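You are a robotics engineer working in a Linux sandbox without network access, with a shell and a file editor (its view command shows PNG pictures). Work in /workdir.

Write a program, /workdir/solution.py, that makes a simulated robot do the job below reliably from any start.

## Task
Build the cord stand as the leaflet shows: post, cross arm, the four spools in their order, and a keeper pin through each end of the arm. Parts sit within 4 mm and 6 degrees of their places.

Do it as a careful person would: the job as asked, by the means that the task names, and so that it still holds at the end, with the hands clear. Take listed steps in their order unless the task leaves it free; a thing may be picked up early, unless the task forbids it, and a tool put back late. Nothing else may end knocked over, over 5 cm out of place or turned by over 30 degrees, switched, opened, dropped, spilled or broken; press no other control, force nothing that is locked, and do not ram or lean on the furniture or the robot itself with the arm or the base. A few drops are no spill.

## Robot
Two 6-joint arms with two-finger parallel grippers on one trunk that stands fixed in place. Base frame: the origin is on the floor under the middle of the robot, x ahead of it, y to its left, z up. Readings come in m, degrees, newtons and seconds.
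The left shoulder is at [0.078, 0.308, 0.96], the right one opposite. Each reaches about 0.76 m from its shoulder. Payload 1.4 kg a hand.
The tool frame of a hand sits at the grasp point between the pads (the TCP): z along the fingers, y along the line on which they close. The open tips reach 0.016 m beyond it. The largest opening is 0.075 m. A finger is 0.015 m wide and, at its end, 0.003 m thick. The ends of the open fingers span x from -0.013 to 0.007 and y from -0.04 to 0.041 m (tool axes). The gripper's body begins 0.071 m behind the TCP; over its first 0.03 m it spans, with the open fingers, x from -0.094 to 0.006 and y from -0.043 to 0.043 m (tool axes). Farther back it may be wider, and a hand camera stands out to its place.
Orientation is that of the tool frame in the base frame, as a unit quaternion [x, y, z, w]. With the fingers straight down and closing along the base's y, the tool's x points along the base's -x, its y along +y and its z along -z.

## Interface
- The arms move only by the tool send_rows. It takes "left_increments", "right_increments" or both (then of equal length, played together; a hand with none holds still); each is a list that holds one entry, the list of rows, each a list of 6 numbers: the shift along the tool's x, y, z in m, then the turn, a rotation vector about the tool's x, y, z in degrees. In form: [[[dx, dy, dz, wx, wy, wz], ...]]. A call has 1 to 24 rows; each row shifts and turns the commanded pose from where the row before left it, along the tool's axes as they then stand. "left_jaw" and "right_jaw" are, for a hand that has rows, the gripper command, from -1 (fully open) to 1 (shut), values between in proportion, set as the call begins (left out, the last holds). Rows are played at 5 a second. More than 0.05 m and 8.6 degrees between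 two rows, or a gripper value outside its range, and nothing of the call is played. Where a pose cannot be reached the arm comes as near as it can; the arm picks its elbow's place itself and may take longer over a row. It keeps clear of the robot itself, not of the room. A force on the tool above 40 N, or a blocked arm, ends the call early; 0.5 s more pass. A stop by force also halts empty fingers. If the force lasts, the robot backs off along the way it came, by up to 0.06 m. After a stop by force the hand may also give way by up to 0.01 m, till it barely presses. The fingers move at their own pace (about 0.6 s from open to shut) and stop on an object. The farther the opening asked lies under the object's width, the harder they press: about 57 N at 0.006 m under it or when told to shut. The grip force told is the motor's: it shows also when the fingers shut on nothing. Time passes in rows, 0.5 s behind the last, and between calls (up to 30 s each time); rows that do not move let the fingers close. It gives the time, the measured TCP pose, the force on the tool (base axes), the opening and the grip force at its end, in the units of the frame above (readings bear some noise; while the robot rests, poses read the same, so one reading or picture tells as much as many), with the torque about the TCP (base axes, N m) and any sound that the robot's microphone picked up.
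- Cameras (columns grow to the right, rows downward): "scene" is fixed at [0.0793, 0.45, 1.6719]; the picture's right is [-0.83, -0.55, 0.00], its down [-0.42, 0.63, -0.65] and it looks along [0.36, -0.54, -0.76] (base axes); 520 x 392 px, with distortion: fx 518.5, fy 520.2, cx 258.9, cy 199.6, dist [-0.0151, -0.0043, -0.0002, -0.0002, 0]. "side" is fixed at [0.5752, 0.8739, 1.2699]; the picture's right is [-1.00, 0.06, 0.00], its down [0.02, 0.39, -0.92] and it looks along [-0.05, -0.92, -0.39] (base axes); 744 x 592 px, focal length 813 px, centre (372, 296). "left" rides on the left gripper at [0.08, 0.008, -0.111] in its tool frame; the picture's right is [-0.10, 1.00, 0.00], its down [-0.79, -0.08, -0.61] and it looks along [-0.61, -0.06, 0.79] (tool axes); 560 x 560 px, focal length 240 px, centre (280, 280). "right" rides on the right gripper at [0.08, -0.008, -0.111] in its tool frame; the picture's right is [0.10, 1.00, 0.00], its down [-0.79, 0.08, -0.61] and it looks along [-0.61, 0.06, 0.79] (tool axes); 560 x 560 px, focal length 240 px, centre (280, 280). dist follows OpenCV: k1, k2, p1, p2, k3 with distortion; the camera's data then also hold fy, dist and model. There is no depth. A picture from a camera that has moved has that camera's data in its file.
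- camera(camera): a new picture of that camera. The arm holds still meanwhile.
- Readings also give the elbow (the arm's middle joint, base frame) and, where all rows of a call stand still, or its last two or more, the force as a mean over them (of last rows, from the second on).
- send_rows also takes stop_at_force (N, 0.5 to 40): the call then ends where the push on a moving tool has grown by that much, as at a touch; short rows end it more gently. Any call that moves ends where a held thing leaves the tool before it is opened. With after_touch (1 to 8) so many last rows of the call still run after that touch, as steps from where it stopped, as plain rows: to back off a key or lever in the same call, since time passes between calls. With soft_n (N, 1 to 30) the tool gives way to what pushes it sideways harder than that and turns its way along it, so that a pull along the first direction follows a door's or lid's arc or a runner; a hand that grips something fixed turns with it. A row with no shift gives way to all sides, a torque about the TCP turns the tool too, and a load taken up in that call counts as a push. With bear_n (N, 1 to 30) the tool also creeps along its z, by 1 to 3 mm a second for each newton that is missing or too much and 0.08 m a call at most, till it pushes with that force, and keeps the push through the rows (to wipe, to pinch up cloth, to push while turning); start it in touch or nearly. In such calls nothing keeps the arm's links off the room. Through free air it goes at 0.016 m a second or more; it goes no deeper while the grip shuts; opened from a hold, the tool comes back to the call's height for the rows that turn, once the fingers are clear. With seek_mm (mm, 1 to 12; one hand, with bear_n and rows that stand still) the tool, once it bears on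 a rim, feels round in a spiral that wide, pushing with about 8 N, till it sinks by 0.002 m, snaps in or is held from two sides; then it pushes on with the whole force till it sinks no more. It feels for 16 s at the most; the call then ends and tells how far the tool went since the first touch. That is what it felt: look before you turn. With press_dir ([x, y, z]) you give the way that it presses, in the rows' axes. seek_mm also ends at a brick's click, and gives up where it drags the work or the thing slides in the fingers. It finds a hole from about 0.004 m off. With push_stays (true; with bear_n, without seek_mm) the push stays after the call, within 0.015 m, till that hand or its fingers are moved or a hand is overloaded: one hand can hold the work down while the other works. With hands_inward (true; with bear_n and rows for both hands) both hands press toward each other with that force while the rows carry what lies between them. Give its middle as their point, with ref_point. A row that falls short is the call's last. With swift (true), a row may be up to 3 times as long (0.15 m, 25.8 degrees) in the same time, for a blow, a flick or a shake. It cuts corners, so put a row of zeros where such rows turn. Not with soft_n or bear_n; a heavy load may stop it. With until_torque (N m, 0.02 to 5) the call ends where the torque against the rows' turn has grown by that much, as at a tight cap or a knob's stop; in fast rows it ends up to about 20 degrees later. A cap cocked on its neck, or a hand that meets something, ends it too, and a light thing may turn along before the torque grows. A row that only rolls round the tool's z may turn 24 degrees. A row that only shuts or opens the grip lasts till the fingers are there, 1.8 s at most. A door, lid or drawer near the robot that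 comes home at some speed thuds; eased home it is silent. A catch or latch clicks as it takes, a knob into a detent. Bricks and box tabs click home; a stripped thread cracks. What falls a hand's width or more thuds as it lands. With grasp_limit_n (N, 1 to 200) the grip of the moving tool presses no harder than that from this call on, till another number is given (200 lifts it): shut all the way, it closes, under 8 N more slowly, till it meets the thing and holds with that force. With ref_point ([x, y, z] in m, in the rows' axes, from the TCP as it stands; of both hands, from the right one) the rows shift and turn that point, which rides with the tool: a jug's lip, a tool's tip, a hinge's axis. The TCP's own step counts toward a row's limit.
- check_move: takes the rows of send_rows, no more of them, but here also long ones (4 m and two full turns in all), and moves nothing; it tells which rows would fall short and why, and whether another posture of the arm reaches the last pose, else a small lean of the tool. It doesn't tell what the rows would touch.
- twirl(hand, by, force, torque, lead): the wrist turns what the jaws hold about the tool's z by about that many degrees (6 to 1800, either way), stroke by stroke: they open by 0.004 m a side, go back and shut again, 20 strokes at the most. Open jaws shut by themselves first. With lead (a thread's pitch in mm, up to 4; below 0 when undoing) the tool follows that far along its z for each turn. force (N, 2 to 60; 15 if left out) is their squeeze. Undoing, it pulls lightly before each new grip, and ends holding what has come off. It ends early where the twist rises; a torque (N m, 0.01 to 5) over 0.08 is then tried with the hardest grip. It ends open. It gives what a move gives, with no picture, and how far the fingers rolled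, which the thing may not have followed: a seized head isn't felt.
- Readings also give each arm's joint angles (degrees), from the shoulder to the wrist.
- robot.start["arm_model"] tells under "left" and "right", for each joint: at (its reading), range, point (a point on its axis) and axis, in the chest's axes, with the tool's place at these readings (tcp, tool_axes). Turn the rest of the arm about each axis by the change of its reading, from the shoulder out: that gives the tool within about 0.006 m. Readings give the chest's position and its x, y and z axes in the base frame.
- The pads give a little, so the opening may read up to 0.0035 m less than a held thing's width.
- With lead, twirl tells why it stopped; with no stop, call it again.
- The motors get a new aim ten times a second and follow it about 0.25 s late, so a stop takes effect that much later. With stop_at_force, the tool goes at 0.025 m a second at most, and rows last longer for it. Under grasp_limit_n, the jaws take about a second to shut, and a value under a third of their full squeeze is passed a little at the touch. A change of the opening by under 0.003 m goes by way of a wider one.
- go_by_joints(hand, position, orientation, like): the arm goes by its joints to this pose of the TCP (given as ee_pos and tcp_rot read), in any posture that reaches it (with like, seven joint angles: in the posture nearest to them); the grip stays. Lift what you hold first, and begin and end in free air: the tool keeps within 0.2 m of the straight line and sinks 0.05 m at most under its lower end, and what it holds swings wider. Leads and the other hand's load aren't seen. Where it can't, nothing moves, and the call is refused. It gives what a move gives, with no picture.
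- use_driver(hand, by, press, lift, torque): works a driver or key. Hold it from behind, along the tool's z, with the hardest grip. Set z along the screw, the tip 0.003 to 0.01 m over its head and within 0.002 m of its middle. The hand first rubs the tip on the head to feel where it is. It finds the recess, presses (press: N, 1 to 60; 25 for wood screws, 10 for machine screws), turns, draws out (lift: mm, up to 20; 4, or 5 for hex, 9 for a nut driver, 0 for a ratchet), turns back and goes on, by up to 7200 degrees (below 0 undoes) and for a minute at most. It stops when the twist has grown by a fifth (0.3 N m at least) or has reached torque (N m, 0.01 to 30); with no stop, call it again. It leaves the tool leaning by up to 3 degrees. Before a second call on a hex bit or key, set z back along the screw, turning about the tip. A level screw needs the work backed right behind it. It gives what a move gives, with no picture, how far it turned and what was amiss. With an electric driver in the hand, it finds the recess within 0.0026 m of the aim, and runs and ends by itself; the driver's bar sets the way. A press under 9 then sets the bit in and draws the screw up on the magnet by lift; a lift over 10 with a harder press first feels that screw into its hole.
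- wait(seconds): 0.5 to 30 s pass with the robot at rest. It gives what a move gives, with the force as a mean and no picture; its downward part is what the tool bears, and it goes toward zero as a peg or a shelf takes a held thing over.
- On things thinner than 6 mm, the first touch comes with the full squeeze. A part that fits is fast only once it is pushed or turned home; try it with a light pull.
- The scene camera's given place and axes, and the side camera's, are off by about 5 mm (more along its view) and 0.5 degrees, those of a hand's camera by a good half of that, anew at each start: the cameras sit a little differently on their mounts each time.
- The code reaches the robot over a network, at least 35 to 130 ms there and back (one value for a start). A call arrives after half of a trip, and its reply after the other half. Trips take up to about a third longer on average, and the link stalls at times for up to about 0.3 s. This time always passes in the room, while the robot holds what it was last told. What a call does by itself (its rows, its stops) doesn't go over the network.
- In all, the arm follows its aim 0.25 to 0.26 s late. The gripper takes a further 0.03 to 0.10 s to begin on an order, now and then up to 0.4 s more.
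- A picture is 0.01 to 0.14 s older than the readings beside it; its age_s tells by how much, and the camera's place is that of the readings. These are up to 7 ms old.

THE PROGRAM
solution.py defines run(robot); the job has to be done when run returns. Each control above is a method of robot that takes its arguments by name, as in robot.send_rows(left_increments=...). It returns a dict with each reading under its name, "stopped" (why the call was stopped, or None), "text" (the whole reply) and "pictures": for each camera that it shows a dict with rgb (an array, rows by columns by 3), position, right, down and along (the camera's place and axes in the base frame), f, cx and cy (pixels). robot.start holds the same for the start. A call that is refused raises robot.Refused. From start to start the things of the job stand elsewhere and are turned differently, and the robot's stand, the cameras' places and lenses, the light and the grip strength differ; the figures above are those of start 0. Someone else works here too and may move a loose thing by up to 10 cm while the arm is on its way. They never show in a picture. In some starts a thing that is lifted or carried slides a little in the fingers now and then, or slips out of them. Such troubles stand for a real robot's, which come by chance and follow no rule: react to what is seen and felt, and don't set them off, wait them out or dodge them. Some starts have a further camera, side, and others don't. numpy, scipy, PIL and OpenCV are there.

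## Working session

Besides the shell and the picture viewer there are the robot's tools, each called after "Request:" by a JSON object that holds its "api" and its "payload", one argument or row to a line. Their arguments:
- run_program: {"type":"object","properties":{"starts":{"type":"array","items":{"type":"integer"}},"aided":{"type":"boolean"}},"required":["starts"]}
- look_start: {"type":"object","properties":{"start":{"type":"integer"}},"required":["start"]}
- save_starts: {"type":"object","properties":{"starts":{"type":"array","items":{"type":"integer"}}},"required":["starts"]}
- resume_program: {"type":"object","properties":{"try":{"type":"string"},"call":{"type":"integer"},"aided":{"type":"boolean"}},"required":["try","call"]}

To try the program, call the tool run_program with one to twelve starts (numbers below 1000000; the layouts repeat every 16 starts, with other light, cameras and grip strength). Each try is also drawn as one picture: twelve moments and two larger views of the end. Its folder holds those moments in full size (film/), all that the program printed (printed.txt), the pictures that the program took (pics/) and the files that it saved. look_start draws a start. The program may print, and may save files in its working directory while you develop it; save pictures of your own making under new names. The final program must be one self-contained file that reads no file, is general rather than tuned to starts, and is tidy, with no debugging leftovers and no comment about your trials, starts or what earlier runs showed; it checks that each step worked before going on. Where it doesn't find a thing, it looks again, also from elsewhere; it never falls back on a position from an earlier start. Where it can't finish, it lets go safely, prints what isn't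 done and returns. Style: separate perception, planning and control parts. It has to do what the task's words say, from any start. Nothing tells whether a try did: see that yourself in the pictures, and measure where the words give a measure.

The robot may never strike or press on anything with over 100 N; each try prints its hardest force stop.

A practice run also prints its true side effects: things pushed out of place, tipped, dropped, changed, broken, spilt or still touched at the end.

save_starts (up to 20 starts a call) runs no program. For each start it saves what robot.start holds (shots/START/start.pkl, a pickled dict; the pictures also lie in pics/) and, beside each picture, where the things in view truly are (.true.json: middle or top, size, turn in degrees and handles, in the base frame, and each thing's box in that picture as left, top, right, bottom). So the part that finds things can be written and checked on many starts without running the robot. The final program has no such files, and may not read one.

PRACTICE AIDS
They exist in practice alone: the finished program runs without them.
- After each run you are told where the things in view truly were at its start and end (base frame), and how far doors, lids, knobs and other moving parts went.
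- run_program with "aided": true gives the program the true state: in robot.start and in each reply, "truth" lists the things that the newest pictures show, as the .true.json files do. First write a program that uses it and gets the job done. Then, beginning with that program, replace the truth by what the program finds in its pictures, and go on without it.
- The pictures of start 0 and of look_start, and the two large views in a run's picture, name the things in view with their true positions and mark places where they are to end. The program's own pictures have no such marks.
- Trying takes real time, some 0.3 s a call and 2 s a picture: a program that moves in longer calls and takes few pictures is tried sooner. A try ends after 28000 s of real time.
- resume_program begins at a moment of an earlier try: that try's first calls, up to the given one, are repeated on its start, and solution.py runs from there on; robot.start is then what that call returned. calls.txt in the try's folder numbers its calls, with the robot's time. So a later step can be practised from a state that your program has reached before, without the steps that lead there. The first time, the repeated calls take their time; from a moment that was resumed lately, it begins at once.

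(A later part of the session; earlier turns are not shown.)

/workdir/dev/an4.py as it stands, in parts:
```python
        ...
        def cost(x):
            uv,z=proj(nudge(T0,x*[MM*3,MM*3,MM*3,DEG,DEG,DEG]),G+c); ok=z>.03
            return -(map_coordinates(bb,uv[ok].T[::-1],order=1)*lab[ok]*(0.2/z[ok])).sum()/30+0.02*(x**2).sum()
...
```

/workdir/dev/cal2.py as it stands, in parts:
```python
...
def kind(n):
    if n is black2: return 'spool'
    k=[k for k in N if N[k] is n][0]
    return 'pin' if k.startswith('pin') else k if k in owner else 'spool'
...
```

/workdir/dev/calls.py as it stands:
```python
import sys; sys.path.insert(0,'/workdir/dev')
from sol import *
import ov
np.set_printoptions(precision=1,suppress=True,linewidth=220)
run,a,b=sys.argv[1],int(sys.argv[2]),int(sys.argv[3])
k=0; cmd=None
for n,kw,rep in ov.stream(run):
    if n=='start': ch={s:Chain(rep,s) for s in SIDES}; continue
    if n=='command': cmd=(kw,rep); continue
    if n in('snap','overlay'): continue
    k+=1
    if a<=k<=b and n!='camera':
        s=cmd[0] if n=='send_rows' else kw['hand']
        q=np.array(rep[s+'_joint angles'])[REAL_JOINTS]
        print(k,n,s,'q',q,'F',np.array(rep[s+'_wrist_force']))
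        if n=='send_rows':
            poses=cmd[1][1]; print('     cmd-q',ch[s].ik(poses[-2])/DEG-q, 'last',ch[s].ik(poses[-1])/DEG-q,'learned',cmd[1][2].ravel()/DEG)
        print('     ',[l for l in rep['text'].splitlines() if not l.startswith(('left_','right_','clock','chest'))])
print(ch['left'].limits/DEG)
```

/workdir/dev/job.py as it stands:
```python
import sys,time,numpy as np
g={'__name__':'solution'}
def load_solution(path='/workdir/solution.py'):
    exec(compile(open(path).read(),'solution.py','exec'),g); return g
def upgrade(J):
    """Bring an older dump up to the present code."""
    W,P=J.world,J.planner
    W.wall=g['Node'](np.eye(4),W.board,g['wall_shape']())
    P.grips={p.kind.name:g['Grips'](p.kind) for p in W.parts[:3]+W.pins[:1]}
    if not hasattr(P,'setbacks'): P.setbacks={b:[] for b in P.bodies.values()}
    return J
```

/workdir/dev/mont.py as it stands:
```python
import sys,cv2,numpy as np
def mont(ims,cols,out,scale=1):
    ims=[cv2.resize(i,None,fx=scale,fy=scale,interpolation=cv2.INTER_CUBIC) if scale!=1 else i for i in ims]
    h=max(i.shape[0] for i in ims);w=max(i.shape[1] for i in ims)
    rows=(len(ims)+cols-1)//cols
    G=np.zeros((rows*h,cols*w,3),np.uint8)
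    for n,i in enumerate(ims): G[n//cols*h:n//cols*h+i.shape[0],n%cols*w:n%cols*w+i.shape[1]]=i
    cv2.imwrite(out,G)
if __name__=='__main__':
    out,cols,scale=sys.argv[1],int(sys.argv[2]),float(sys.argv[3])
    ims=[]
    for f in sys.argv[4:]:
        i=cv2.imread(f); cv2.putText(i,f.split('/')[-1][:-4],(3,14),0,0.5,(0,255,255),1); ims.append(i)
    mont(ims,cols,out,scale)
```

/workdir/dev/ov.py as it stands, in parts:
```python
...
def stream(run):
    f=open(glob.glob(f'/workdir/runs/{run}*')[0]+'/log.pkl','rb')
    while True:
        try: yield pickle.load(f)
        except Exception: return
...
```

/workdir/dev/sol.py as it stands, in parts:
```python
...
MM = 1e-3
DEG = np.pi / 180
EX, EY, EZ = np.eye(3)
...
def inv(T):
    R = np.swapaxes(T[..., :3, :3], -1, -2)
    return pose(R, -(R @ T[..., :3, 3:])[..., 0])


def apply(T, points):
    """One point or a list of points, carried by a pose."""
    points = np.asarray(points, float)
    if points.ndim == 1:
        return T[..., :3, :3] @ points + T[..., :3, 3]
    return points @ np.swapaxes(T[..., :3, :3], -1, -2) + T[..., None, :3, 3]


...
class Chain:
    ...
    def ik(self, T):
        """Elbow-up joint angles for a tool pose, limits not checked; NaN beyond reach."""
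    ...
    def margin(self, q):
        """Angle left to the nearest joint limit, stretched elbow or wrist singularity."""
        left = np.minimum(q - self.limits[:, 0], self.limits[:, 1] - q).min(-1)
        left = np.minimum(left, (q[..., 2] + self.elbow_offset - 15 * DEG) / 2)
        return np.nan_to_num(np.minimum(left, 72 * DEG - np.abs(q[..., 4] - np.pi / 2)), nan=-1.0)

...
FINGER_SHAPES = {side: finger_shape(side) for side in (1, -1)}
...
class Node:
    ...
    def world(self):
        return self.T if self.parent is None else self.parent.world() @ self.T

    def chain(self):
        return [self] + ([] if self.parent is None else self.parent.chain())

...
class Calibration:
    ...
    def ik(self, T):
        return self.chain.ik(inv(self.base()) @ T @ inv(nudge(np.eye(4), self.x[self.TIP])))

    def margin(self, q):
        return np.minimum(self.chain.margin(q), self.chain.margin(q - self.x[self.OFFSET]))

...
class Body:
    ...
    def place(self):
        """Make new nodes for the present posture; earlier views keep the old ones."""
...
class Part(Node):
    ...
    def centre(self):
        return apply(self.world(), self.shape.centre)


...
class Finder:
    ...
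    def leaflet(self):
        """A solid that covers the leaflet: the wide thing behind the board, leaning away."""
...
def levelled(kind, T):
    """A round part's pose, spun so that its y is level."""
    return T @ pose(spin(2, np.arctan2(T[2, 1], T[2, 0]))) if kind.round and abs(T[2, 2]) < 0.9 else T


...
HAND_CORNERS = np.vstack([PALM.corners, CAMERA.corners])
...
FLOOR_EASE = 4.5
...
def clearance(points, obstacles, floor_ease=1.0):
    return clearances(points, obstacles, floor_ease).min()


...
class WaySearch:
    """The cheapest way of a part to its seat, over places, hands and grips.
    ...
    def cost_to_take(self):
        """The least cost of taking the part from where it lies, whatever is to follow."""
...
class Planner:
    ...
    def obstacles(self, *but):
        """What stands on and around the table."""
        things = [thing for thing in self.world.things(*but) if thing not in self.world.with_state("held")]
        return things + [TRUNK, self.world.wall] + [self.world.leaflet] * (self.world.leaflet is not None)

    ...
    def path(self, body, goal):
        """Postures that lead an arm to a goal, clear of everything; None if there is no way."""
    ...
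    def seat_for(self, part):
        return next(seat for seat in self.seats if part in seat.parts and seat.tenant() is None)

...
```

```bash
cd /workdir; cut -c1-200 runs/015_start54/notes.txt | awk '/RESULT cross arm/{f=1} f' | head -70
```

```text
[ 84  172s p32] RESULT cross arm [-0.   0.2  0.7 -0.2 -0.3 -0.1]
[ 84  172s p32] fetch red spool right False 3.5 width 40.0 0.0 0.0
[ 87  180s p33]       measure black spool loose 0.45 175 [0. 0. 0. 0. 0. 0.]
[ 87  180s p33] find black spool near False False
[ 87  180s p33]       measure green spool loose 0.71 108 [-0.1  0.2  0.8  0.1 -0.1  0. ]
[ 87  180s p33] find green spool near True [-103.8  195.    24.3]
[ 87  180s p33] TROUBLE a part has been moved
[ 87  180s p33] find black spool  False False
[ 89  183s p34] look scene True 0.96 1296 [0. 0. 0. 0. 0. 0.]
[ 90  183s p35] look side True 0.94 1446 [0. 0. 0. 0. 0. 0.]
[ 90  183s p35] find black spool  True [133.2 124.6  20.3]
[ 90  183s p35] fetch red spool right False 3.5 width 40.0 0.0 0.0
[ 92  188s p36]       measure black spool loose 0.42 175 [0. 0. 0. 0. 0. 0.]
[ 92  188s p36] find black spool near False False
[ 92  188s p36]       measure green spool loose 0.69 110 [-0.1  0.1  0.6  0.1 -0.1 -0. ]
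[ 92  188s p36] find green spool near True [-103.6  194.7   24.3]
[ 92  188s p36] TROUBLE a part has been moved
[ 92  188s p36] find black spool  False False
[ 94  192s p37] look scene True 0.96 1293 [0. 0. 0. 0. 0. 0.]
[ 95  192s p38] look side True 0.95 1453 [0. 0. 0. 0. 0. 0.]
[ 95  192s p38] find black spool  False False
[100  207s p39]       measure blue spool loose 0.91 262 [-0.4  3.4 -0.6  1.8  2.2 -0. ]
[100  207s p39] find black spool  True [133.3 124.2  19.9]
[100  207s p39] fetch red spool right False 3.5 width 40.0 0.0 0.0
[105  224s p40]       measure black spool loose 0.48 191 [0. 0. 0. 0. 0. 0.]
[105  224s p40] find black spool near False False
[105  224s p40]       measure green spool loose 0.67 108 [-0.1  0.   0.2 -0.  -0.1 -0. ]
[105  224s p40] find green spool near True [-103.3  194.7   24.2]
[105  224s p40] TROUBLE a part has been moved
[105  224s p40] find black spool  False False
[107  228s p41] look scene True 0.96 1292 [0. 0. 0. 0. 0. 0.]
[108  228s p42] look side True 0.95 1415 [0. 0. 0. 0. 0. 0.]
[108  228s p42] find black spool  False False
[113  243s p43] find black spool  True [133.6 123.9  19.4]
[113  243s p43] fetch red spool right False 3.5 width 40.0 0.0 0.0
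[118  261s p44]       measure black spool loose 0.49 182 [0. 0. 0. 0. 0. 0.]
[118  261s p44] find black spool near False False
[118  261s p44]       measure green spool loose 0.7 106 [-0.1  0.1  0.3 -0.  -0.1 -0. ]
[118  261s p44] find green spool near True [-103.4  194.9   24.1]
[118  261s p44] TROUBLE a part has been moved
[118  261s p44] find black spool  False False
[120  264s p45] look scene True 0.96 1293 [0. 0. 0. 0. 0. 0.]
[121  264s p46] look side True 0.95 1415 [0. 0. 0. 0. 0. 0.]
[121  264s p46] find black spool  False False
[126  280s p47] find black spool  True [133.6 123.8  19.4]
[126  280s p47] fetch red spool right False 3.5 width 40.0 0.0 0.0
[131  297s p48]       measure black spool loose 0.46 176 [0. 0. 0. 0. 0. 0.]
[131  297s p48] find black spool near False False
[131  297s p48]       measure green spool loose 0.7 102 [-0.1  0.   0.2 -0.2 -0.1 -0. ]
[131  297s p48] find green spool near True [-103.3  194.7   24.1]
[131  297s p48] TROUBLE a part has been moved
[131  297s p48] find black spool  False False
[133  300s p49] look scene True 0.96 1294 [0. 0. 0. 0. 0. 0.]
[134  300s p50] look side True 0.95 1433 [0. 0. 0. 0. 0. 0.]
[134  300s p50] find black spool  True [133.7 123.9  19.5]
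[134  300s p50] fetch red spool right False 3.5 width 40.0 0.0 0.0
[136  305s p51]       measure black spool loose 0.51 173 [-0.2  0.3  0.  -0.4 -0.2  0. ]
[136  305s p51] find black spool near False False
[138  308s p52]       measure black spool loose 0.44 207 [0. 0. 0. 0. 0. 0.]
[138  308s p52] find black spool near False False
[138  308s p52] TROUBLE a part has been moved
[138  308s p52] find black spool  False False
[140  311s p53] look scene True 0.96 1293 [0. 0. 0. 0. 0. 0.]
[141  311s p54] look side True 0.95 1430 [0. 0. 0. 0. 0. 0.]
[141  311s p54] find black spool  True [133.2 124.4  20.4]
[141  311s p54] fetch red spool right False 3.5 width 40.0 0.0 0.0
[143  316s p55]       measure black spool loose 0.39 178 [0. 0. 0. 0. 0. 0.]
[143  316s p55] find black spool near False False
[143  316s p55] TROUBLE a part has been moved
[143  316s p55] find black spool  False False
```

```bash
cd /workdir; awk '/RESULT blue spool/{f=1} f' runs/015_start64/notes.txt | cut -c1-330 | head -24; python dev/calls.py 015_start64 236 243; cat dev/ov.py | head -50
```

```text
[226  451s p82] RESULT blue spool [-2.3  0.5  0.9  0.2 -0.5 -0. ]
[226  451s p82] fetch green spool right True 0.12 width 44.0 0.1 0.0
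[237  477s p84]       reach 4 calls, miss [-0.1  0.2  0.1] [ 0.  -0.2  0.2]
[238  479s p84]    jaws right 43.9
[239  481s p84] deliver green spool ('right', True, np.float64(0.0))
[240  486s p84] text stopped in row 20 (right hand): the held thing left the tool; the commanded pose is now the measured one heard: thud
[240  486s p84] TROUBLE the right arm was blocked
[242  488s p84]    jaws right 0.0
[243  488s p85] look scene True 0.96 1520 [0. 0. 0. 0. 0. 0.]
[244  488s p86] look side True 0.88 736 [0. 0. 0. 0. 0. 0.]
[244  488s p86] find green spool  True [ 251.8 -104.8   15.8]
[244  488s p86] TROUBLE the green spool can't be reached
[245  488s p87] look scene True 0.96 1520 [0. 0. 0. 0. 0. 0.]
[246  488s p88] look side True 0.89 736 [0. 0. 0. 0. 0. 0.]
[246  488s p88] find green spool  True [ 251.6 -105.1   15.3]
[246  488s p88] TROUBLE the green spool can't be reached
[247  488s p89] look scene True 0.96 1520 [0. 0. 0. 0. 0. 0.]
[248  488s p90] look side True 0.89 736 [0. 0. 0. 0. 0. 0.]
[248  488s p90] find green spool  True [ 251.8 -104.9   15.8]
[248  488s p90] TROUBLE the green spool can't be reached
[249  488s p91] look scene True 0.96 1520 [0. 0. 0. 0. 0. 0.]
[250  488s p92] look side True 0.89 736 [0. 0. 0. 0. 0. 0.]
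[250  488s p92] find green spool  True [ 251.7 -104.9   15.8]
[250  488s p92] TROUBLE the green spool can't be reached
236 send_rows right q [ -2.7  60.1  64.9  38.   91.9 -95.8] F [ 0.1  0.  -0.4]
     cmd-q [ 0.5  1.9 -1.8  0.1 -0.1 -0.1] last [ 0.   0.  -0.7  0.1 -0.1 -0.1] learned [-0.1  0.1 -0.6  0.3 -0.2 -0.   0.   0.4 -0.1  0.2  0.  -0.1]
      ["right joints allow a turn about the tool's z of: [220.0, -20.0]"]
237 send_rows right q [ -2.6  60.3  64.8  38.1  91.9 -95.8] F [-1.4 -0.7  0.1]
     cmd-q [ 0.5  1.9 -1.8  0.8 -0.9 -0.1] last [-0.  -0.1 -0.6  0.1 -0.2 -0.1] learned [-0.1  0.1 -0.7  0.2 -0.2 -0.   0.1  0.6 -0.1  0.2  0.  -0.1]
      ["right joints allow a turn about the tool's z of: [220.0, -20.0]"]
238 send_rows right q [ -2.6  60.2  64.8  38.   91.9 -95.8] F [-0.4  1.5  0.7]
     cmd-q [-0.   0.  -0.6  0.2 -0.2 -0.1] last [-0.   0.  -0.6  0.2 -0.2 -0.1] learned [-0.   0.1 -0.7  0.2 -0.3 -0.   0.   0.6 -0.1  0.2  0.  -0.1]
      ["right joints allow a turn about the tool's z of: [220.0, -20.0]"]
239 send_rows right q [ -2.6  55.6  61.6  44.6  92.  -95.8] F [ 0.5 -0.2 -0.9]
     cmd-q [ 0.  -1.6 -1.7  1.1 -0.1 -0.1] last [ 0.   0.3 -0.6  0.3 -0.1 -0.1] learned [-0.   0.1 -0.7  0.2 -0.3 -0.   0.   0.6 -0.1  0.2  0.  -0.1]
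      ["right joints allow a turn about the tool's z of: [70.0, -20.0]"]
240 send_rows right q [ 49.9  51.9  53.4  35.8 133.6 -59.9] F [ 0.9  0.1 -0.2]
     cmd-q [  7.4   6.6  11.6 -18.    6.8   5.8] last [  6.9   4.7  10.4 -17.2   5.9   5.3] learned [-0.   0.1 -0.7  0.2 -0.3 -0.   0.   0.6 -0.1  0.2  0.  -0.1]
      ["right joints allow a turn about the tool's z of: [180.0, -50.0]", 'heard: thud', 'stopped in row 20 (right hand): the held thing left the tool; the commanded pose is now the measured one']
241 go_by_joints right q [ 49.3  52.   53.3  35.9 133.2 -60.3] F [-0.2 -0.8 -0.3]
      []
242 send_rows right q [ 49.4  52.   53.3  35.9 133.2 -60.3] F [ 0.1 -1.  -0.4]
     cmd-q [ 0.5 -0.2 -0.4 -0.1  0.6  0.3] last [ 0.5 -0.2 -0.4 -0.1  0.6  0.3] learned [-0.   0.1 -0.7  0.2 -0.3 -0.   0.   0.6 -0.1  0.2  0.  -0.1]
      ["right joints allow a turn about the tool's z of: [180.0, -50.0]"]
[[-148.  173.]
 [ -88.  118.]
 [   2.  175.]
 [ -88.   88.]
 [   2.  178.]
 [-118.  118.]]
"""ov.py RUN n[,x,y,r] ... -> v/ov.png : pictures with the last fitted edges"""
import sys,pickle,cv2,numpy as np,glob
sys.path.insert(0,'/workdir/dev')
from mont import mont
def stream(run):
    f=open(glob.glob(f'/workdir/runs/{run}*')[0]+'/log.pkl','rb')
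    while True:
        try: yield pickle.load(f)
        except Exception: return
def load(run):
    pics,ov,n={}, {},0
    for a,b,c in stream(run):
        if a=='camera': n+=1; pics[n]=c['pictures'][b['camera']]; pics[n]['name']=b['camera']
        elif a=='overlay': ov[b]=c
    return pics,ov
def draw(p,sets,scale,plain=False):
    im=cv2.resize(cv2.imdecode(p['rgb'],1)[...,::-1].copy(),None,fx=scale,fy=scale,interpolation=cv2.INTER_CUBIC)
    for P,F,Tr,R in ([] if plain else sets):
        for a,b,t,x in zip(P,F,Tr,R):
            a=np.int32(((np.clip(a,-999,2000)+.5)*scale-.5)*16); b=np.int32(((b+.5)*scale-.5)*16)
            col=(0,255,0) if t>.2 and abs(x)<1 else (0,0,255) if t>.2 else (255,0,255)
            if t>.2 and abs(x)>=1: cv2.line(im,a,b,col,1,cv2.LINE_AA,4)
            cv2.circle(im,a,12,col,-1,cv2.LINE_AA,4)
    return im
if __name__=='__main__':
    pics,ov=load(sys.argv[1]); ims=[]; args=[a for a in sys.argv[2:] if a[0]!='-']; size=560 if len(args)>2 else 760
    if len(args)>6: size=400
    for a in args:
        n,x,y,r=(list(map(int,a.split(',')))+[280,280,280])[:4]; s=size/(2*r)
        im=draw(pics[n],ov.get(n,[]),s,'-p' in sys.argv); im=cv2.copyMakeBorder(im,900,900,900,900,0)
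        im=im[900+int((y-r)*s):,900+int((x-r)*s):][:size,:size].copy(); cv2.putText(im,f"{n} {pics[n]['name']}",(4,16),0,.55,(0,255,255),1); ims.append(im)
    mont(ims,min(len(ims),2 if len(ims) in (2,4) else 3 if len(ims)<=6 else 4),'/workdir/v/ov.png')
```

View /workdir/runs/015_start64/film.png

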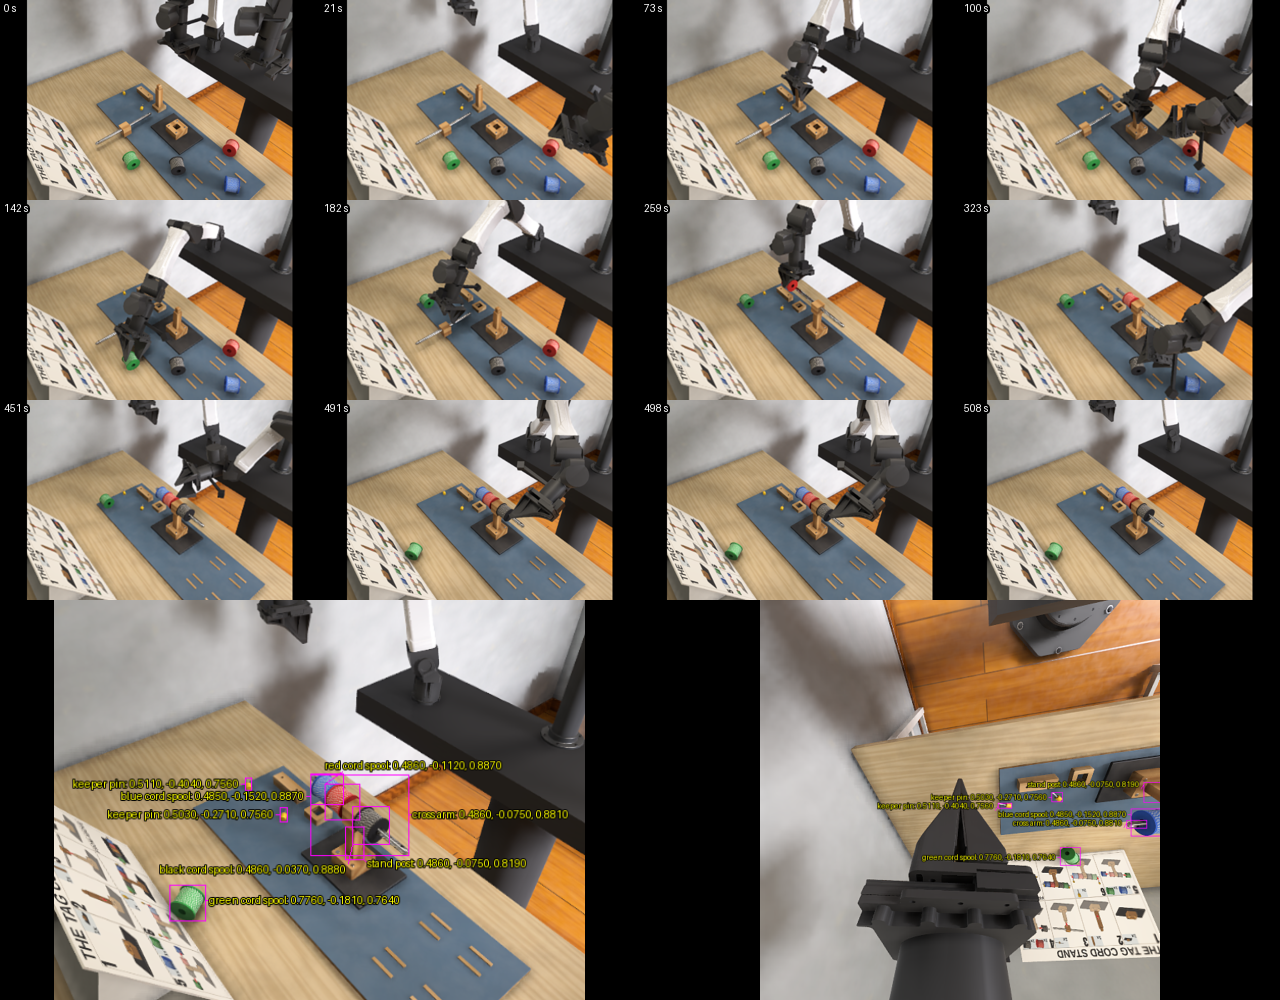

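```bash
cd /workdir; ls runs/015_start64/*.pkl; cat dev/t_route2.py | head -30; python dev/ov.py 015_start64 85,130,300,70 86,372,296,372 -p; cat > dev/t_far.py <<'E'
import sys; sys.path.insert(0,'/workdir/dev')
from job import *
g=load_solution(); globals().update({k:v for k,v in g.items() if not k.startswith('__')})
g['note']=lambda *w:print('   ',*w)
J=g['load_job'](sys.argv[1]); W,P=J.world,J.planner
for p in W.parts: print(p.name,p.state,np.round(p.centre(),3),np.round(p.world()[:3,2],2))
print('leaflet',np.round(apply(W.leaflet.world(),W.leaflet.shape.corners)[:, :],3)[:40].tolist() if W.leaflet else None)
part=W.parts[int(sys.argv[2])]; part.state='loose'
print('dist to leaflet',clearance(apply(part.T,part.shape.probes),[W.leaflet]))
seat=P.seat_for(part)
for name,obs in (('all',P.obstacles(part)),('no leaflet',P.obstacles(part)[:-1])):
    S=WaySearch(P,part,seat,obs,obs); print(name,np.isfinite(S.costs[0]).sum((1,2)),S.cost_to_take())
E
python dev/t_far.py runs/015_start64/job_244_t.pkl 5
```

```text
runs/015_start64/job_240_t.pkl
runs/015_start64/job_244_t.pkl
runs/015_start64/log.pkl
from job import *
globals().update({k:v for k,v in load_solution().items() if k!='__name__'})
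def tryit(P,b,goal):
    t=time.time(); S=PathSearch(P.space(b),goal); p=S.overhead(); print('overhead',p is not None and len(p),round(time.time()-t,1))
    t=time.time(); p=S.roundabout(); print('round',p is not None and len(p),round(time.time()-t,1))
    if p is not None: print((S.space.room(p)/MM).round(0), b.model.fk(p)[::4,:3,3].T/MM)
J=upgrade(load_job('/workdir/v/play_012_start52/job_174_t.pkl')); P=J.planner; seat=P.seats[4]; leg=P.way(seat.parts[0],seat); b=leg.body
tryit(P,b,b.model.ik(moved(leg.take.tool,leg.take.away))); b.opening=leg.take.opening; tryit(P,b,b.model.ik(moved(leg.take.tool,leg.take.away)))
J=upgrade(load_job('/workdir/v/play_012_start58/job_289_t.pkl')); P=J.planner; b=P.bodies['left']
tryit(P,b,b.model.ik(P.parking(b))); b=P.bodies['right']; q=b.model.ik(P.parking(b)); print(q/DEG,clearances(np.concatenate([apply(T,S.probes) for T,S in zip(b.model.frames(q)[1:],(LINKS[1],LINKS[2],PALM))])[None],[J.world.wall],1,.2)); tryit(P,b,q)
J=upgrade(load_job('/workdir/v/play_012_start48/job_271_t.pkl')); P=J.planner; W=J.world; part=W.spools[3]; part.state='loose'
t=time.time(); leg=P.way(part,P.seats[5]); print(leg and (leg.cost,leg.take.cost,leg.width,leg.take.tool[:3,2],leg.body.model.ik(leg.take.tool)/DEG),time.time()-t)
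J=upgrade(load_job('/workdir/v/play_012_start62/job_19_t.pkl')); P=J.planner; W=J.world
for part in W.pins:
  for k in range(3):
    t=time.time(); leg=P.way_aside(part); print(part.centre()/MM,leg and (leg.body.side,leg.cost,leg.take.cost,leg.width,leg.take.tool[:3,2],leg.body.model.ik(leg.take.tool)/DEG),time.time()-t)
    if leg: P.setbacks[leg.body].append(leg.take.tool)
post built [ 0.5 -0.1  0.8] [0. 0. 1.]
cross arm built [ 0.5 -0.1  0.9] [0. 0. 1.]
red spool built [ 0.5 -0.1  0.9] [-0. -1.  0.]
black spool built [ 0.5 -0.   0.9] [ 0.  1. -0.]
blue spool built [ 0.5 -0.2  0.9] [-0. -1. -0.]
green spool lost [ 0.8 -0.2  0.8] [ 0.8  0.5 -0. ]
keeper pin loose [ 0.5 -0.4  0.8] [0.4 0.9 0. ]
keeper pin loose [ 0.5 -0.3  0.8] [ 0.8  0.7 -0. ]
leaflet [[0.887, 0.019, 0.735], [0.815, 0.015, 0.735], [0.813, -0.405, 0.735], [0.869, -0.417, 0.735], [0.885, -0.417, 0.735], [1.087, 0.018, 0.735], [1.015, 0.014, 0.735], [1.013, -0.406, 0.735], [1.069, -0.418, 0.735], [1.085, -0.418, 0.735], [1.007, 0.018, 0.975], [0.935, 0.015, 0.975], [0.933, -0.405, 0.975], [0.989, -0.418, 0.975], [1.005, -0.418, 0.975]]
dist to leaflet 0.009468948456316156
all [0 0] inf
no leaflet [0 0] inf
```

View /workdir/v/ov.png

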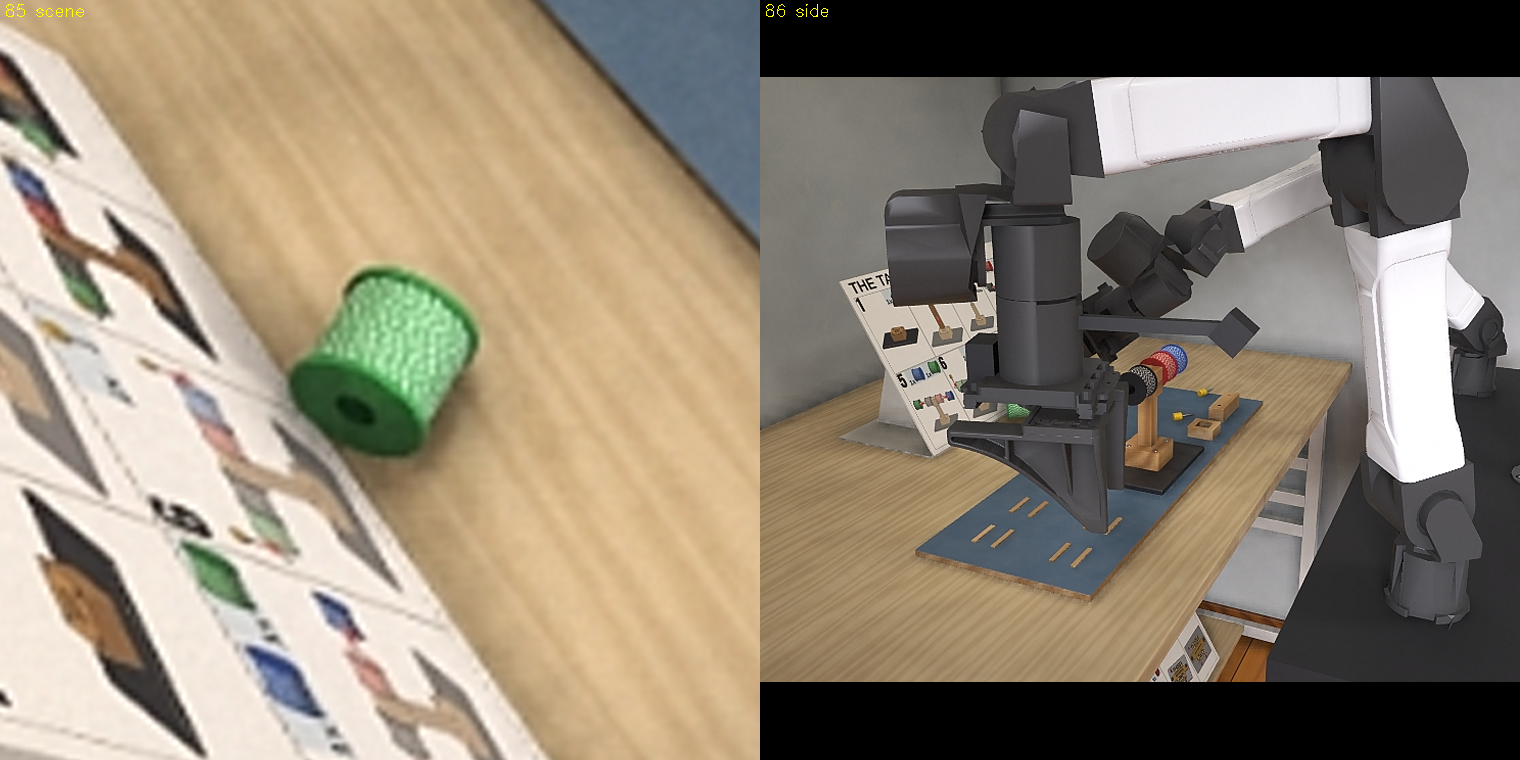

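```bash
cd /workdir; cat >> dev/t_far.py <<'E'
np.set_printoptions(precision=2)
G=P.grips['spool']; b=P.bodies['right']; place=levelled(part.kind,part.T)
print(b.chain.base,b.chain.shoulder,b.chain.upper,b.chain.fore,b.chain.wrist,b.chain.tcp,b.chain.elbow_offset/DEG)
tools=place@part.kind.twins@G.T[:,None]; q=b.model.ik(tools); m=b.model.margin(q)
for gi,ti in zip(*np.nonzero(~np.isnan(q).any(-1))):
    T=tools[gi,ti]
    if m[gi,ti]>-8*DEG:
        f=np.vstack([FINGER_SHAPES[k].corners+k*(G.width[gi]/2+2.5*MM)*EY for k in (1,-1)])
        cf=clearance(apply(T,f),P.obstacles(part),FLOOR_EASE)/MM; ch=clearance(apply(T,HAND_CORNERS),P.obstacles(part))/MM
        if cf>-3 and ch>0: print(gi,ti,'cost',round(G.cost[gi],1),'margin',round(m[gi,ti]/DEG,1),'pitch',round(np.degrees(np.arcsin(-T[2,2]))),'q',(q[gi,ti]/DEG).round(),'fing',round(cf,1),'hand',round(ch,1))
E
python dev/t_far.py runs/015_start64/job_244_t.pkl 5 | tail -n +12
```

```text
no leaflet [0 0] inf
[ 0.06 -0.3   0.96] 0.0200411626842273 0.26397721492583415 0.2522176242850606 0.07400068258387867 [ 0.04 -0.    0.17] -13.761435652221701
29 30 cost 6.2 margin -6.9 pitch 27 q [ 15.  89.  36.  -1. 125. 125.] fing 1.9 hand 0.2
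```

```bash
cd /workdir; for r in runs/01[0-5]*; do echo "== $r"; grep -E "TROUBLE|left the tool|REFUSED|FOOT|ANCHOR|watcher False" $r/notes.txt | cut -c1-170 | uniq -c -f4 | head -14; done; cat dev/slips.py
```

```text
== runs/010_start34
== runs/011_start43
      1 [ 42   93s p16] FOOT 0.53 468.18 (np.float64(0.7239746428068693), np.float64(447.7946957797296)) [-0.1 -5.7 -0.   0.   0.   0. ]
      1 [ 42   93s p16] FOOT 0.53 468.18 (np.float64(0.6998275722238423), np.float64(447.1451626601708)) [-0.1 -5.9 -0.  -0.   0.   0. ]
      1 [ 47  100s p18] FOOT 0.51 468.1 (np.float64(0.5951263476516613), np.float64(456.35176466608533)) [-0.3 -2.7 -0.  -0.  -0.  -0. ]
      1 [ 47  100s p18] FOOT 0.51 468.1 (np.float64(0.7088706293285225), np.float64(446.9366886111322)) [-0.1 -5.9 -0.  -0.   0.   0. ]
      1 [ 51  105s p20] FOOT 0.51 491.0 (np.float64(0.5349353876774658), np.float64(479.0273362232472)) [-0.2 -2.7 -0.   0.  -0.   0. ]
      1 [ 51  105s p20] FOOT 0.51 491.0 (np.float64(0.6460320764695366), np.float64(469.5366733271428)) [-0.2 -5.9 -0.  -0.   0.   0. ]
      1 [145  271s p48] FOOT 0.55 318.01 (np.float64(0.5413192911700813), np.float64(312.42129295963844)) [-0.  -1.5 -0.   0.   0.  -0. ]
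      1 [145  271s p48] FOOT 0.55 318.01 (np.float64(0.5412927927252792), np.float64(312.3824223794741)) [-0.  -1.6 -0.   0.   0.  -0. ]
      1 [152  293s p49] FOOT 0.42 219.64 (np.float64(0.9190431770805707), np.float64(197.75944369595268)) [ 0.1 -9.9  0.   0.  -0.  -0. ]
      1 [153  293s p50] FOOT 0.54 611.75 (np.float64(0.8053983461983335), np.float64(597.3847868823536)) [-0.2  9.3  0.   0.   0.  -0.5]
      1 [231  433s p77] FOOT 0.43 215.87 (np.float64(0.9554387910331699), np.float64(193.84691040185066)) [ 0.  -8.7  0.   0.  -0.  -0. ]
      1 [245  451s p83] FOOT 0.49 671.61 (np.float64(0.6168757596612398), np.float64(694.1690272307122)) [-0.1  3.8  0.   0.   0.   0. ]
      1 [245  451s p83] FOOT 0.49 671.61 (np.float64(0.6188130843079961), np.float64(694.2156266503694)) [-0.   3.9  0.   0.   0.   0. ]
      1 [249  456s p85] FOOT 0.55 513.72 (np.float64(0.7628730444978259), np.float64(523.7082623209491)) [ 0.2  2.  -0.  -0.   0.   0.1]
== runs/011_start50
      1 [ 56  116s p21] TROUBLE the cross arm lies otherwise than planned
      1 [ 62  133s p22] FOOT 0.38 220.61 (np.float64(0.9364356574813401), np.float64(190.98996989951576)) [-0.2 10.5  0.  -0.  -0.   0.2]
      1 [ 62  133s p22] TROUBLE a part has been moved
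      1 [ 66  148s p23] FOOT 0.5 636.27 (np.float64(0.7283178131218271), np.float64(674.9006645308101)) [  0.  -11.3   0.   -0.   -0.   -0.1]
      1 [ 70  155s p24] TROUBLE a part has been moved
      1 [122  262s p41] text stopped in row 9 (left hand): the held thing left the tool; the commanded pose is now the measured one heard: thud
      1 [122  262s p41] TROUBLE the left arm was blocked
      2 [176  364s p57] TROUBLE the black spool lies otherwise than planned
      3 [365  647s p110] TROUBLE the black spool did not enter
      1 [749 1237s p214] text stopped in row 6 (left hand): the held thing left the tool; the commanded pose is now the measured one heard: thud
      1 [749 1237s p214] TROUBLE the left arm was blocked
== runs/012_start48
      1 [267  528s p82] text stopped in row 11 (right hand): the held thing left the tool; the commanded pose is now the measured one 
      1 [267  528s p82] TROUBLE the right arm was blocked
      9 [271  530s p84] TROUBLE the green spool can't be reached
== runs/012_start52
      1 [124  257s p38] watcher False False
     10 [174  346s p55] TROUBLE no free path for the left arm
== runs/012_start58
      2 [131  262s p44] watcher False False
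     10 [289  544s p90] TROUBLE no free path for the left arm
== runs/012_start62
     10 [ 19   67s p08] TROUBLE the right arm was stopped: out of reach
== runs/013_start48
      1 [113  761s p33] TROUBLE a part has been moved
== runs/014_start55
      1 [340  638s p118] TROUBLE a part has been moved
== runs/014_start60
      1 [335  643s p108] text stopped in row 10 (right hand): the held thing left the tool; the commanded pose is now the measured one 
      1 [335  643s p108] TROUBLE the right arm was blocked
== runs/014_start61
      1 [178  351s p60] text stopped in row 11 (left hand): the held thing left the tool; the commanded pose is now the measured one heard: thud
      1 [178  351s p60] TROUBLE the left arm was blocked
      1 [329  659s p102] ANCHOR [-0.2  1.  -1.9  2.5  0.1 -0.3]
== runs/014_start68
      1 [121  243s p38] text stopped in row 10 (left hand): the held thing left the tool; the commanded pose is now the measured one 
      1 [121  243s p38] TROUBLE the left arm was blocked
      1 [142  288s p42] watcher False False
      1 [331  651s p101] TROUBLE a part has been moved
== runs/014_start74
      1 [127  274s p38] watcher False False
== runs/014_start78
      1 [118  252s p38] watcher False False
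== runs/015_start49
== runs/015_start51
== runs/015_start53
      1 [332  645s p105] ANCHOR [-0.1  1.6 -2.4  1.5  0.  -0.1]
== runs/015_start54
      2 [ 87  180s p33] TROUBLE a part has been moved
      8 [105  224s p40] TROUBLE a part has been moved
== runs/015_start56
      1 [102  202s p34] ANCHOR [-0.4 -2.   1.4 -0.9 -0.3 -0.1]
      1 [102  202s p34] watcher False False
== runs/015_start57
      1 [106  214s p37] TROUBLE a part has been moved
      1 [118  239s p39] watcher False False
== runs/015_start59
== runs/015_start63
      2 [139  289s p48] watcher False False
      1 [212  409s p70] text stopped in row 9 (left hand): the held thing left the tool; the commanded pose is now the measured one 
      1 [212  409s p70] TROUBLE the left arm was blocked
      1 [227  438s p74] watcher False False
      1 [256  486s p82] text stopped in row 10 (left hand): the held thing left the tool; the commanded pose is now the measured one 
      1 [256  486s p82] TROUBLE the left arm was blocked
      1 [343  653s p113] text stopped in row 8 (right hand): the held thing left the tool; the commanded pose is now the measured one 
      1 [343  653s p113] TROUBLE the right arm was blocked
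== runs/015_start64
      1 [240  486s p84] text stopped in row 20 (right hand): the held thing left the tool; the commanded pose is now the measured one heard: thud
      1 [240  486s p84] TROUBLE the right arm was blocked
      9 [244  488s p86] TROUBLE the green spool can't be reached
== runs/015_start66
      1 [298  582s p99] TROUBLE the keeper pin lies otherwise than planned
import sys,pickle,glob,numpy as np
np.set_printoptions(precision=3,suppress=True,linewidth=200)
def entries(run):
    f=open(f'/workdir/runs/{run}/log.pkl','rb')
    while True:
        try: yield pickle.load(f)
        except EOFError: return
if __name__=='__main__':
  for d in sorted(glob.glob('/workdir/runs/*/log.pkl')):
    run=d.split('/')[-2]
    if len(sys.argv)>1 and not any(a in run for a in sys.argv[1:]): continue
    prev=None;n=0; shut={}
    try:
      for e in entries(run):
        if e[0] in('overlay','snap','command'): continue
        n+=1; r=e[2]
        for h in('left','right'):
            if e[1].get(h+'_jaw')==1.0: shut[h]=(r['clock'],np.array(r[h+'_ee_pos']))
        if 'left the tool' in str(r.get('stopped'))+r.get('text',''):
            h='left' if 'left_increments' in e[1] else 'right'
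            rows=np.array(e[1][h+'_increments'][0])
            print(run,n,h,r['stopped'],'rows',len(rows),'from',prev[h+'_ee_pos'],'to',r[h+'_ee_pos'],'clock',prev['clock'],r['clock'],'gripped',shut.get(h),'w',prev[h+'_grip_width'],r[h+'_grip_width'])
        if 'clock' in r and 'left_ee_pos' in r: prev=r
    except Exception as x: print(run,'err',x)grep: runs/010_start34/notes.txt: No such file or directory
```

```bash
cd /workdir; python dev/slips.py 011_start50 012_start48 014_start6 015_start63 015_start64 | cut -c1-260; for r in 011_start50 012_start48 014_start60 014_start61 014_start68 015_start63 015_start64; do echo == $r; grep -A14 "left the tool" runs/$r/notes.txt | grep -E "left the tool|find .* True" | cut -c1-100; done
```

```text
011_start50 123 left stopped in row 9 (left hand): the held thing left the tool; the commanded pose is now the measured one rows 24 from [0.308, 0.1872, 0.8122] to [0.3657, 0.1515, 0.9088] clock 259.3 262.0 gripped (256.8, array([0.307, 0.187, 0.767])) w 0.046
011_start50 750 left stopped in row 6 (left hand): the held thing left the tool; the commanded pose is now the measured one rows 6 from [0.427, 0.2229, 0.8972] to [0.4397, 0.2235, 0.8837] clock 1234.6 1237.2 gripped (1226.6, array([0.427, 0.223, 0.897])) w 0.0
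012_start48 268 right stopped in row 11 (right hand): the held thing left the tool; the commanded pose is now the measured one rows 24 from [0.6164, -0.3748, 0.8242] to [0.6297, -0.1676, 0.8953] clock 525.6 528.4 gripped (523.0, array([ 0.615, -0.375,  0.773])
014_start60 336 right stopped in row 10 (right hand): the held thing left the tool; the commanded pose is now the measured one rows 10 from [0.5094, -0.1703, 0.7724] to [0.5109, -0.1716, 0.8194] clock 640.0 642.7 gripped (640.0, array([ 0.509, -0.17 ,  0.772])
014_start61 179 left stopped in row 11 (left hand): the held thing left the tool; the commanded pose is now the measured one rows 24 from [0.4355, 0.1501, 0.8235] to [0.469, 0.1084, 0.9176] clock 347.9 351.1 gripped (345.3, array([0.435, 0.149, 0.777])) w 0.04
014_start68 122 left stopped in row 10 (left hand): the held thing left the tool; the commanded pose is now the measured one rows 10 from [0.5182, 0.0644, 0.785] to [0.517, 0.0662, 0.8321] clock 239.6 242.8 gripped (239.6, array([0.518, 0.064, 0.785])) w 0.043
015_start63 213 left stopped in row 9 (left hand): the held thing left the tool; the commanded pose is now the measured one rows 10 from [0.5535, 0.1991, 0.7734] to [0.5551, 0.1989, 0.8209] clock 406.8 409.2 gripped (406.8, array([0.553, 0.199, 0.773])) w 0.04
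015_start63 257 left stopped in row 10 (left hand): the held thing left the tool; the commanded pose is now the measured one rows 10 from [0.2947, 0.254, 0.7667] to [0.2942, 0.254, 0.8115] clock 483.2 485.6 gripped (483.2, array([0.295, 0.254, 0.767])) w 0.043
015_start63 344 right stopped in row 8 (right hand): the held thing left the tool; the commanded pose is now the measured one rows 8 from [0.5064, -0.0994, 0.8041] to [0.5095, -0.1011, 0.7742] clock 651.1 653.3 gripped (639.2, array([ 0.314, -0.446,  0.769])) 
015_start64 241 right stopped in row 20 (right hand): the held thing left the tool; the commanded pose is now the measured one rows 24 from [0.6191, -0.3748, 0.8253] to [0.5349, 0.0426, 0.9709] clock 481.2 486.1 gripped (478.6, array([ 0.615, -0.374,  0.773]))
== 011_start50
[122  262s p41] text stopped in row 9 (left hand): the held thing left the tool; the commanded pose 
[125  263s p43] find red spool  True [-112.3  145.5   20.6]
[749 1237s p214] text stopped in row 6 (left hand): the held thing left the tool; the commanded pose
[752 1238s p216] find black spool  True [ 22.7 191.5  26.5]
[755 1247s p217] find black spool near True [ 23.2 190.7  26.3]
[760 1254s p218] find black spool near True [ 23.2 190.8  26.4]
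== 012_start48
[267  528s p82] text stopped in row 11 (right hand): the held thing left the tool; the commanded pos
[271  530s p84] find green spool  True [ 258.1 -226.6   15.4]
[273  530s p86] find green spool  True [ 258.1 -226.3   15. ]
[275  530s p88] find green spool  True [ 258.1 -226.3   15.1]
== 014_start60
[335  643s p108] text stopped in row 10 (right hand): the held thing left the tool; the commanded po
[340  647s p110] find keeper pin  True [  95.3 -271.3    6.2]
== 014_start61
[178  351s p60] text stopped in row 11 (left hand): the held thing left the tool; the commanded pose
[182  353s p62] find blue spool  True [-22.2 142.1  24.5]
[201  391s p66] find green spool near True [ 59.4 395.2  15.4]
== 014_start68
[121  243s p38] text stopped in row 10 (left hand): the held thing left the tool; the commanded pose
[126  248s p40] find red spool  True [221.9  31.8  15.7]
== 015_start63
[212  409s p70] text stopped in row 9 (left hand): the held thing left the tool; the commanded pose 
[217  414s p72] find blue spool  True [138.3 323.3  18.7]
[256  486s p82] text stopped in row 10 (left hand): the held thing left the tool; the commanded pose
[261  490s p84] find green spool  True [-127.3  375.6   14.9]
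[343  653s p113] text stopped in row 8 (right hand): the held thing left the tool; the commanded pos
[348  658s p115] find keeper pin  True [107.   -3.9   6.5]
== 015_start64
[240  486s p84] text stopped in row 20 (right hand): the held thing left the tool; the commanded pos
[244  488s p86] find green spool  True [ 251.8 -104.8   15.8]
[246  488s p88] find green spool  True [ 251.6 -105.1   15.3]
[248  488s p90] find green spool  True [ 251.8 -104.9   15.8]
```

```bash
cd /workdir; cat > dev/where.py <<'E'
"""where.py RUN pic part -> pixel of the part's centre at that picture"""
import sys,pickle,numpy as np
sys.path.insert(0,'/workdir/dev')
from ov import stream
def where(run,n,k):
    for a,b,c in stream(run):
        if a=='snap' and b>=n:
            for v in c['views']:
                if v[0]==n:
                    p=np.linalg.inv(v[1])@c['parts'][k][1][:,3]; return 280+240*p[:2]/p[2],p[2]
if __name__=='__main__': print(where(sys.argv[1],int(sys.argv[2]),int(sys.argv[3])))
E
python dev/where.py 015_start54 33 3; python dev/where.py 015_start54 33 5; python dev/ov.py 015_start54 33 55
```

```text
(array([110.27071464, 390.80204251]), np.float64(0.3146584073399218))
(array([296.23548098, 374.82143078]), np.float64(0.27532448967030776))
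```

View /workdir/v/ov.png

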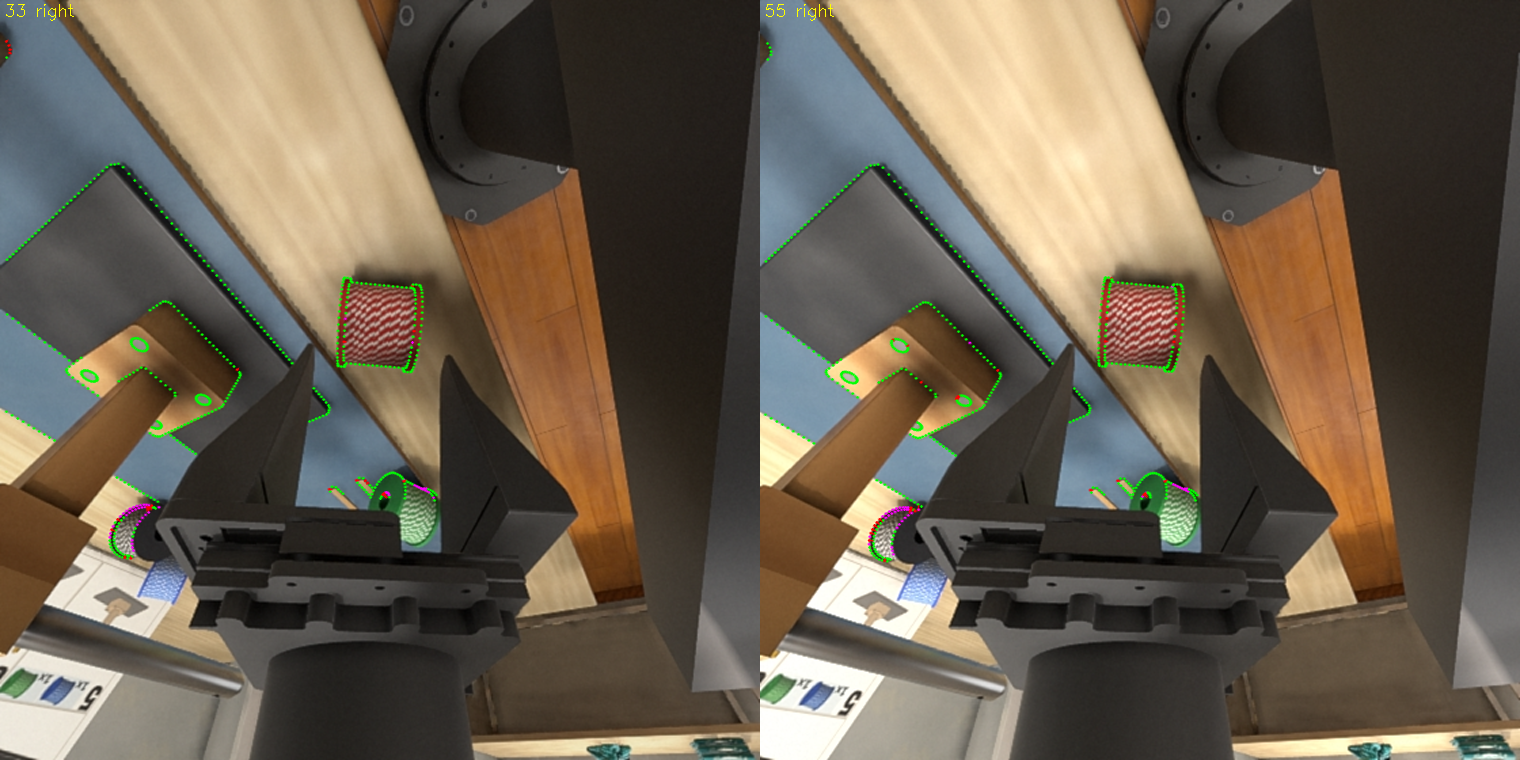

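```bash
cd /workdir; ls dev; grep -l "snap" dev/*.py; cat dev/tr.py; cat dev/play.py
```

```text
an1.py
an10.py
an11.py
an12.py
an13.py
an14.py
an15.py
an16.py
an17.py
an18.py
an2.py
an3.py
an4.py
an5.py
an6.py
an7.py
an8.py
an9.py
base0.py
build.py
cal1.py
cal2.py
cal3.py
calls.py
colour0.py
crop.py
draw.py
ed.py
fing.py
fing2.py
job.py
lib.py
mkresume.sh
models_cal.py
mont.py
ov.py
p0_math.py
p1_kin.py
p2_shapes.py
p4_fit.py
path.py
play.py
replay.py
resume.py
slips.py
snap.py
sol.py
t0.py
t0b.py
t_col.py
t_col2.py
t_far.py
t_label.py
t_plan.py
t_route.py
t_route2.py
t_start.py
t_why.py
tail.py
tr.py
w2.py
wall.py
where.py
wire.py
x_fric.py
x_noise.py
x_rig.py
dev/an14.py
dev/an15.py
dev/an16.py
dev/an17.py
dev/an18.py
dev/calls.py
dev/fing2.py
dev/path.py
dev/play.py
dev/replay.py
dev/slips.py
dev/snap.py
dev/tail.py
dev/tr.py
dev/where.py
dev/wire.py
from snap import *
L=Log(sys.argv[1]); k=int(sys.argv[2]); a,b=int(sys.argv[3]),int(sys.argv[4]); last=None
for d in L.snaps:
    if a<=d['n']<=b and d['part']==k:
        st,Tw,T,cov=d['parts'][k]; sh=L.W.parts[k].shape; B=inv(d['board'])@Tw
        print(d['n'],st,apply(B,sh.centre)/MM,B[:3,2],'sig',np.sqrt(np.diag(cov))/POSE_UNITS, (T[:3,3]/MM,T[:3,2]) if st=='held' else '')
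"""Play a logged try back through the (unchanged) program; dumps go to v/play_RUN."""
import sys,os,pickle,cv2,numpy as np
sys.path.insert(0,'/workdir/dev')
from slips import entries
class End(BaseException): pass
class Play:
    class Refused(Exception): pass
    def __init__(s,run):
        s.it=(e for e in entries(run) if e[0] not in('overlay','snap','command')); s.start=s.dec(next(s.it)[2])
    def dec(s,r): r['pictures']={k:dict(v,rgb=cv2.imdecode(v['rgb'],1)) for k,v in r['pictures'].items()}; return r
    def __getattr__(s,name):
        def f(**kw):
            e=next(s.it,None)
            if e is None or e[0]!=name or set(e[1])!=set(kw): print('diverged',name,e and e[0]); raise End
            return s.dec(e[2])
        return f
if __name__=='__main__':
    run=sys.argv[1]; os.makedirs(f'/workdir/v/play_{run}',exist_ok=True); os.chdir(f'/workdir/v/play_{run}')
    g={'__name__':'solution'}; exec(compile(open(sys.argv[2] if len(sys.argv)>2 else '/workdir/solution.py').read(),'solution.py','exec'),g)
    try: g['run'](Play(run))
    except End: pass
    os.remove('log.pkl')
```

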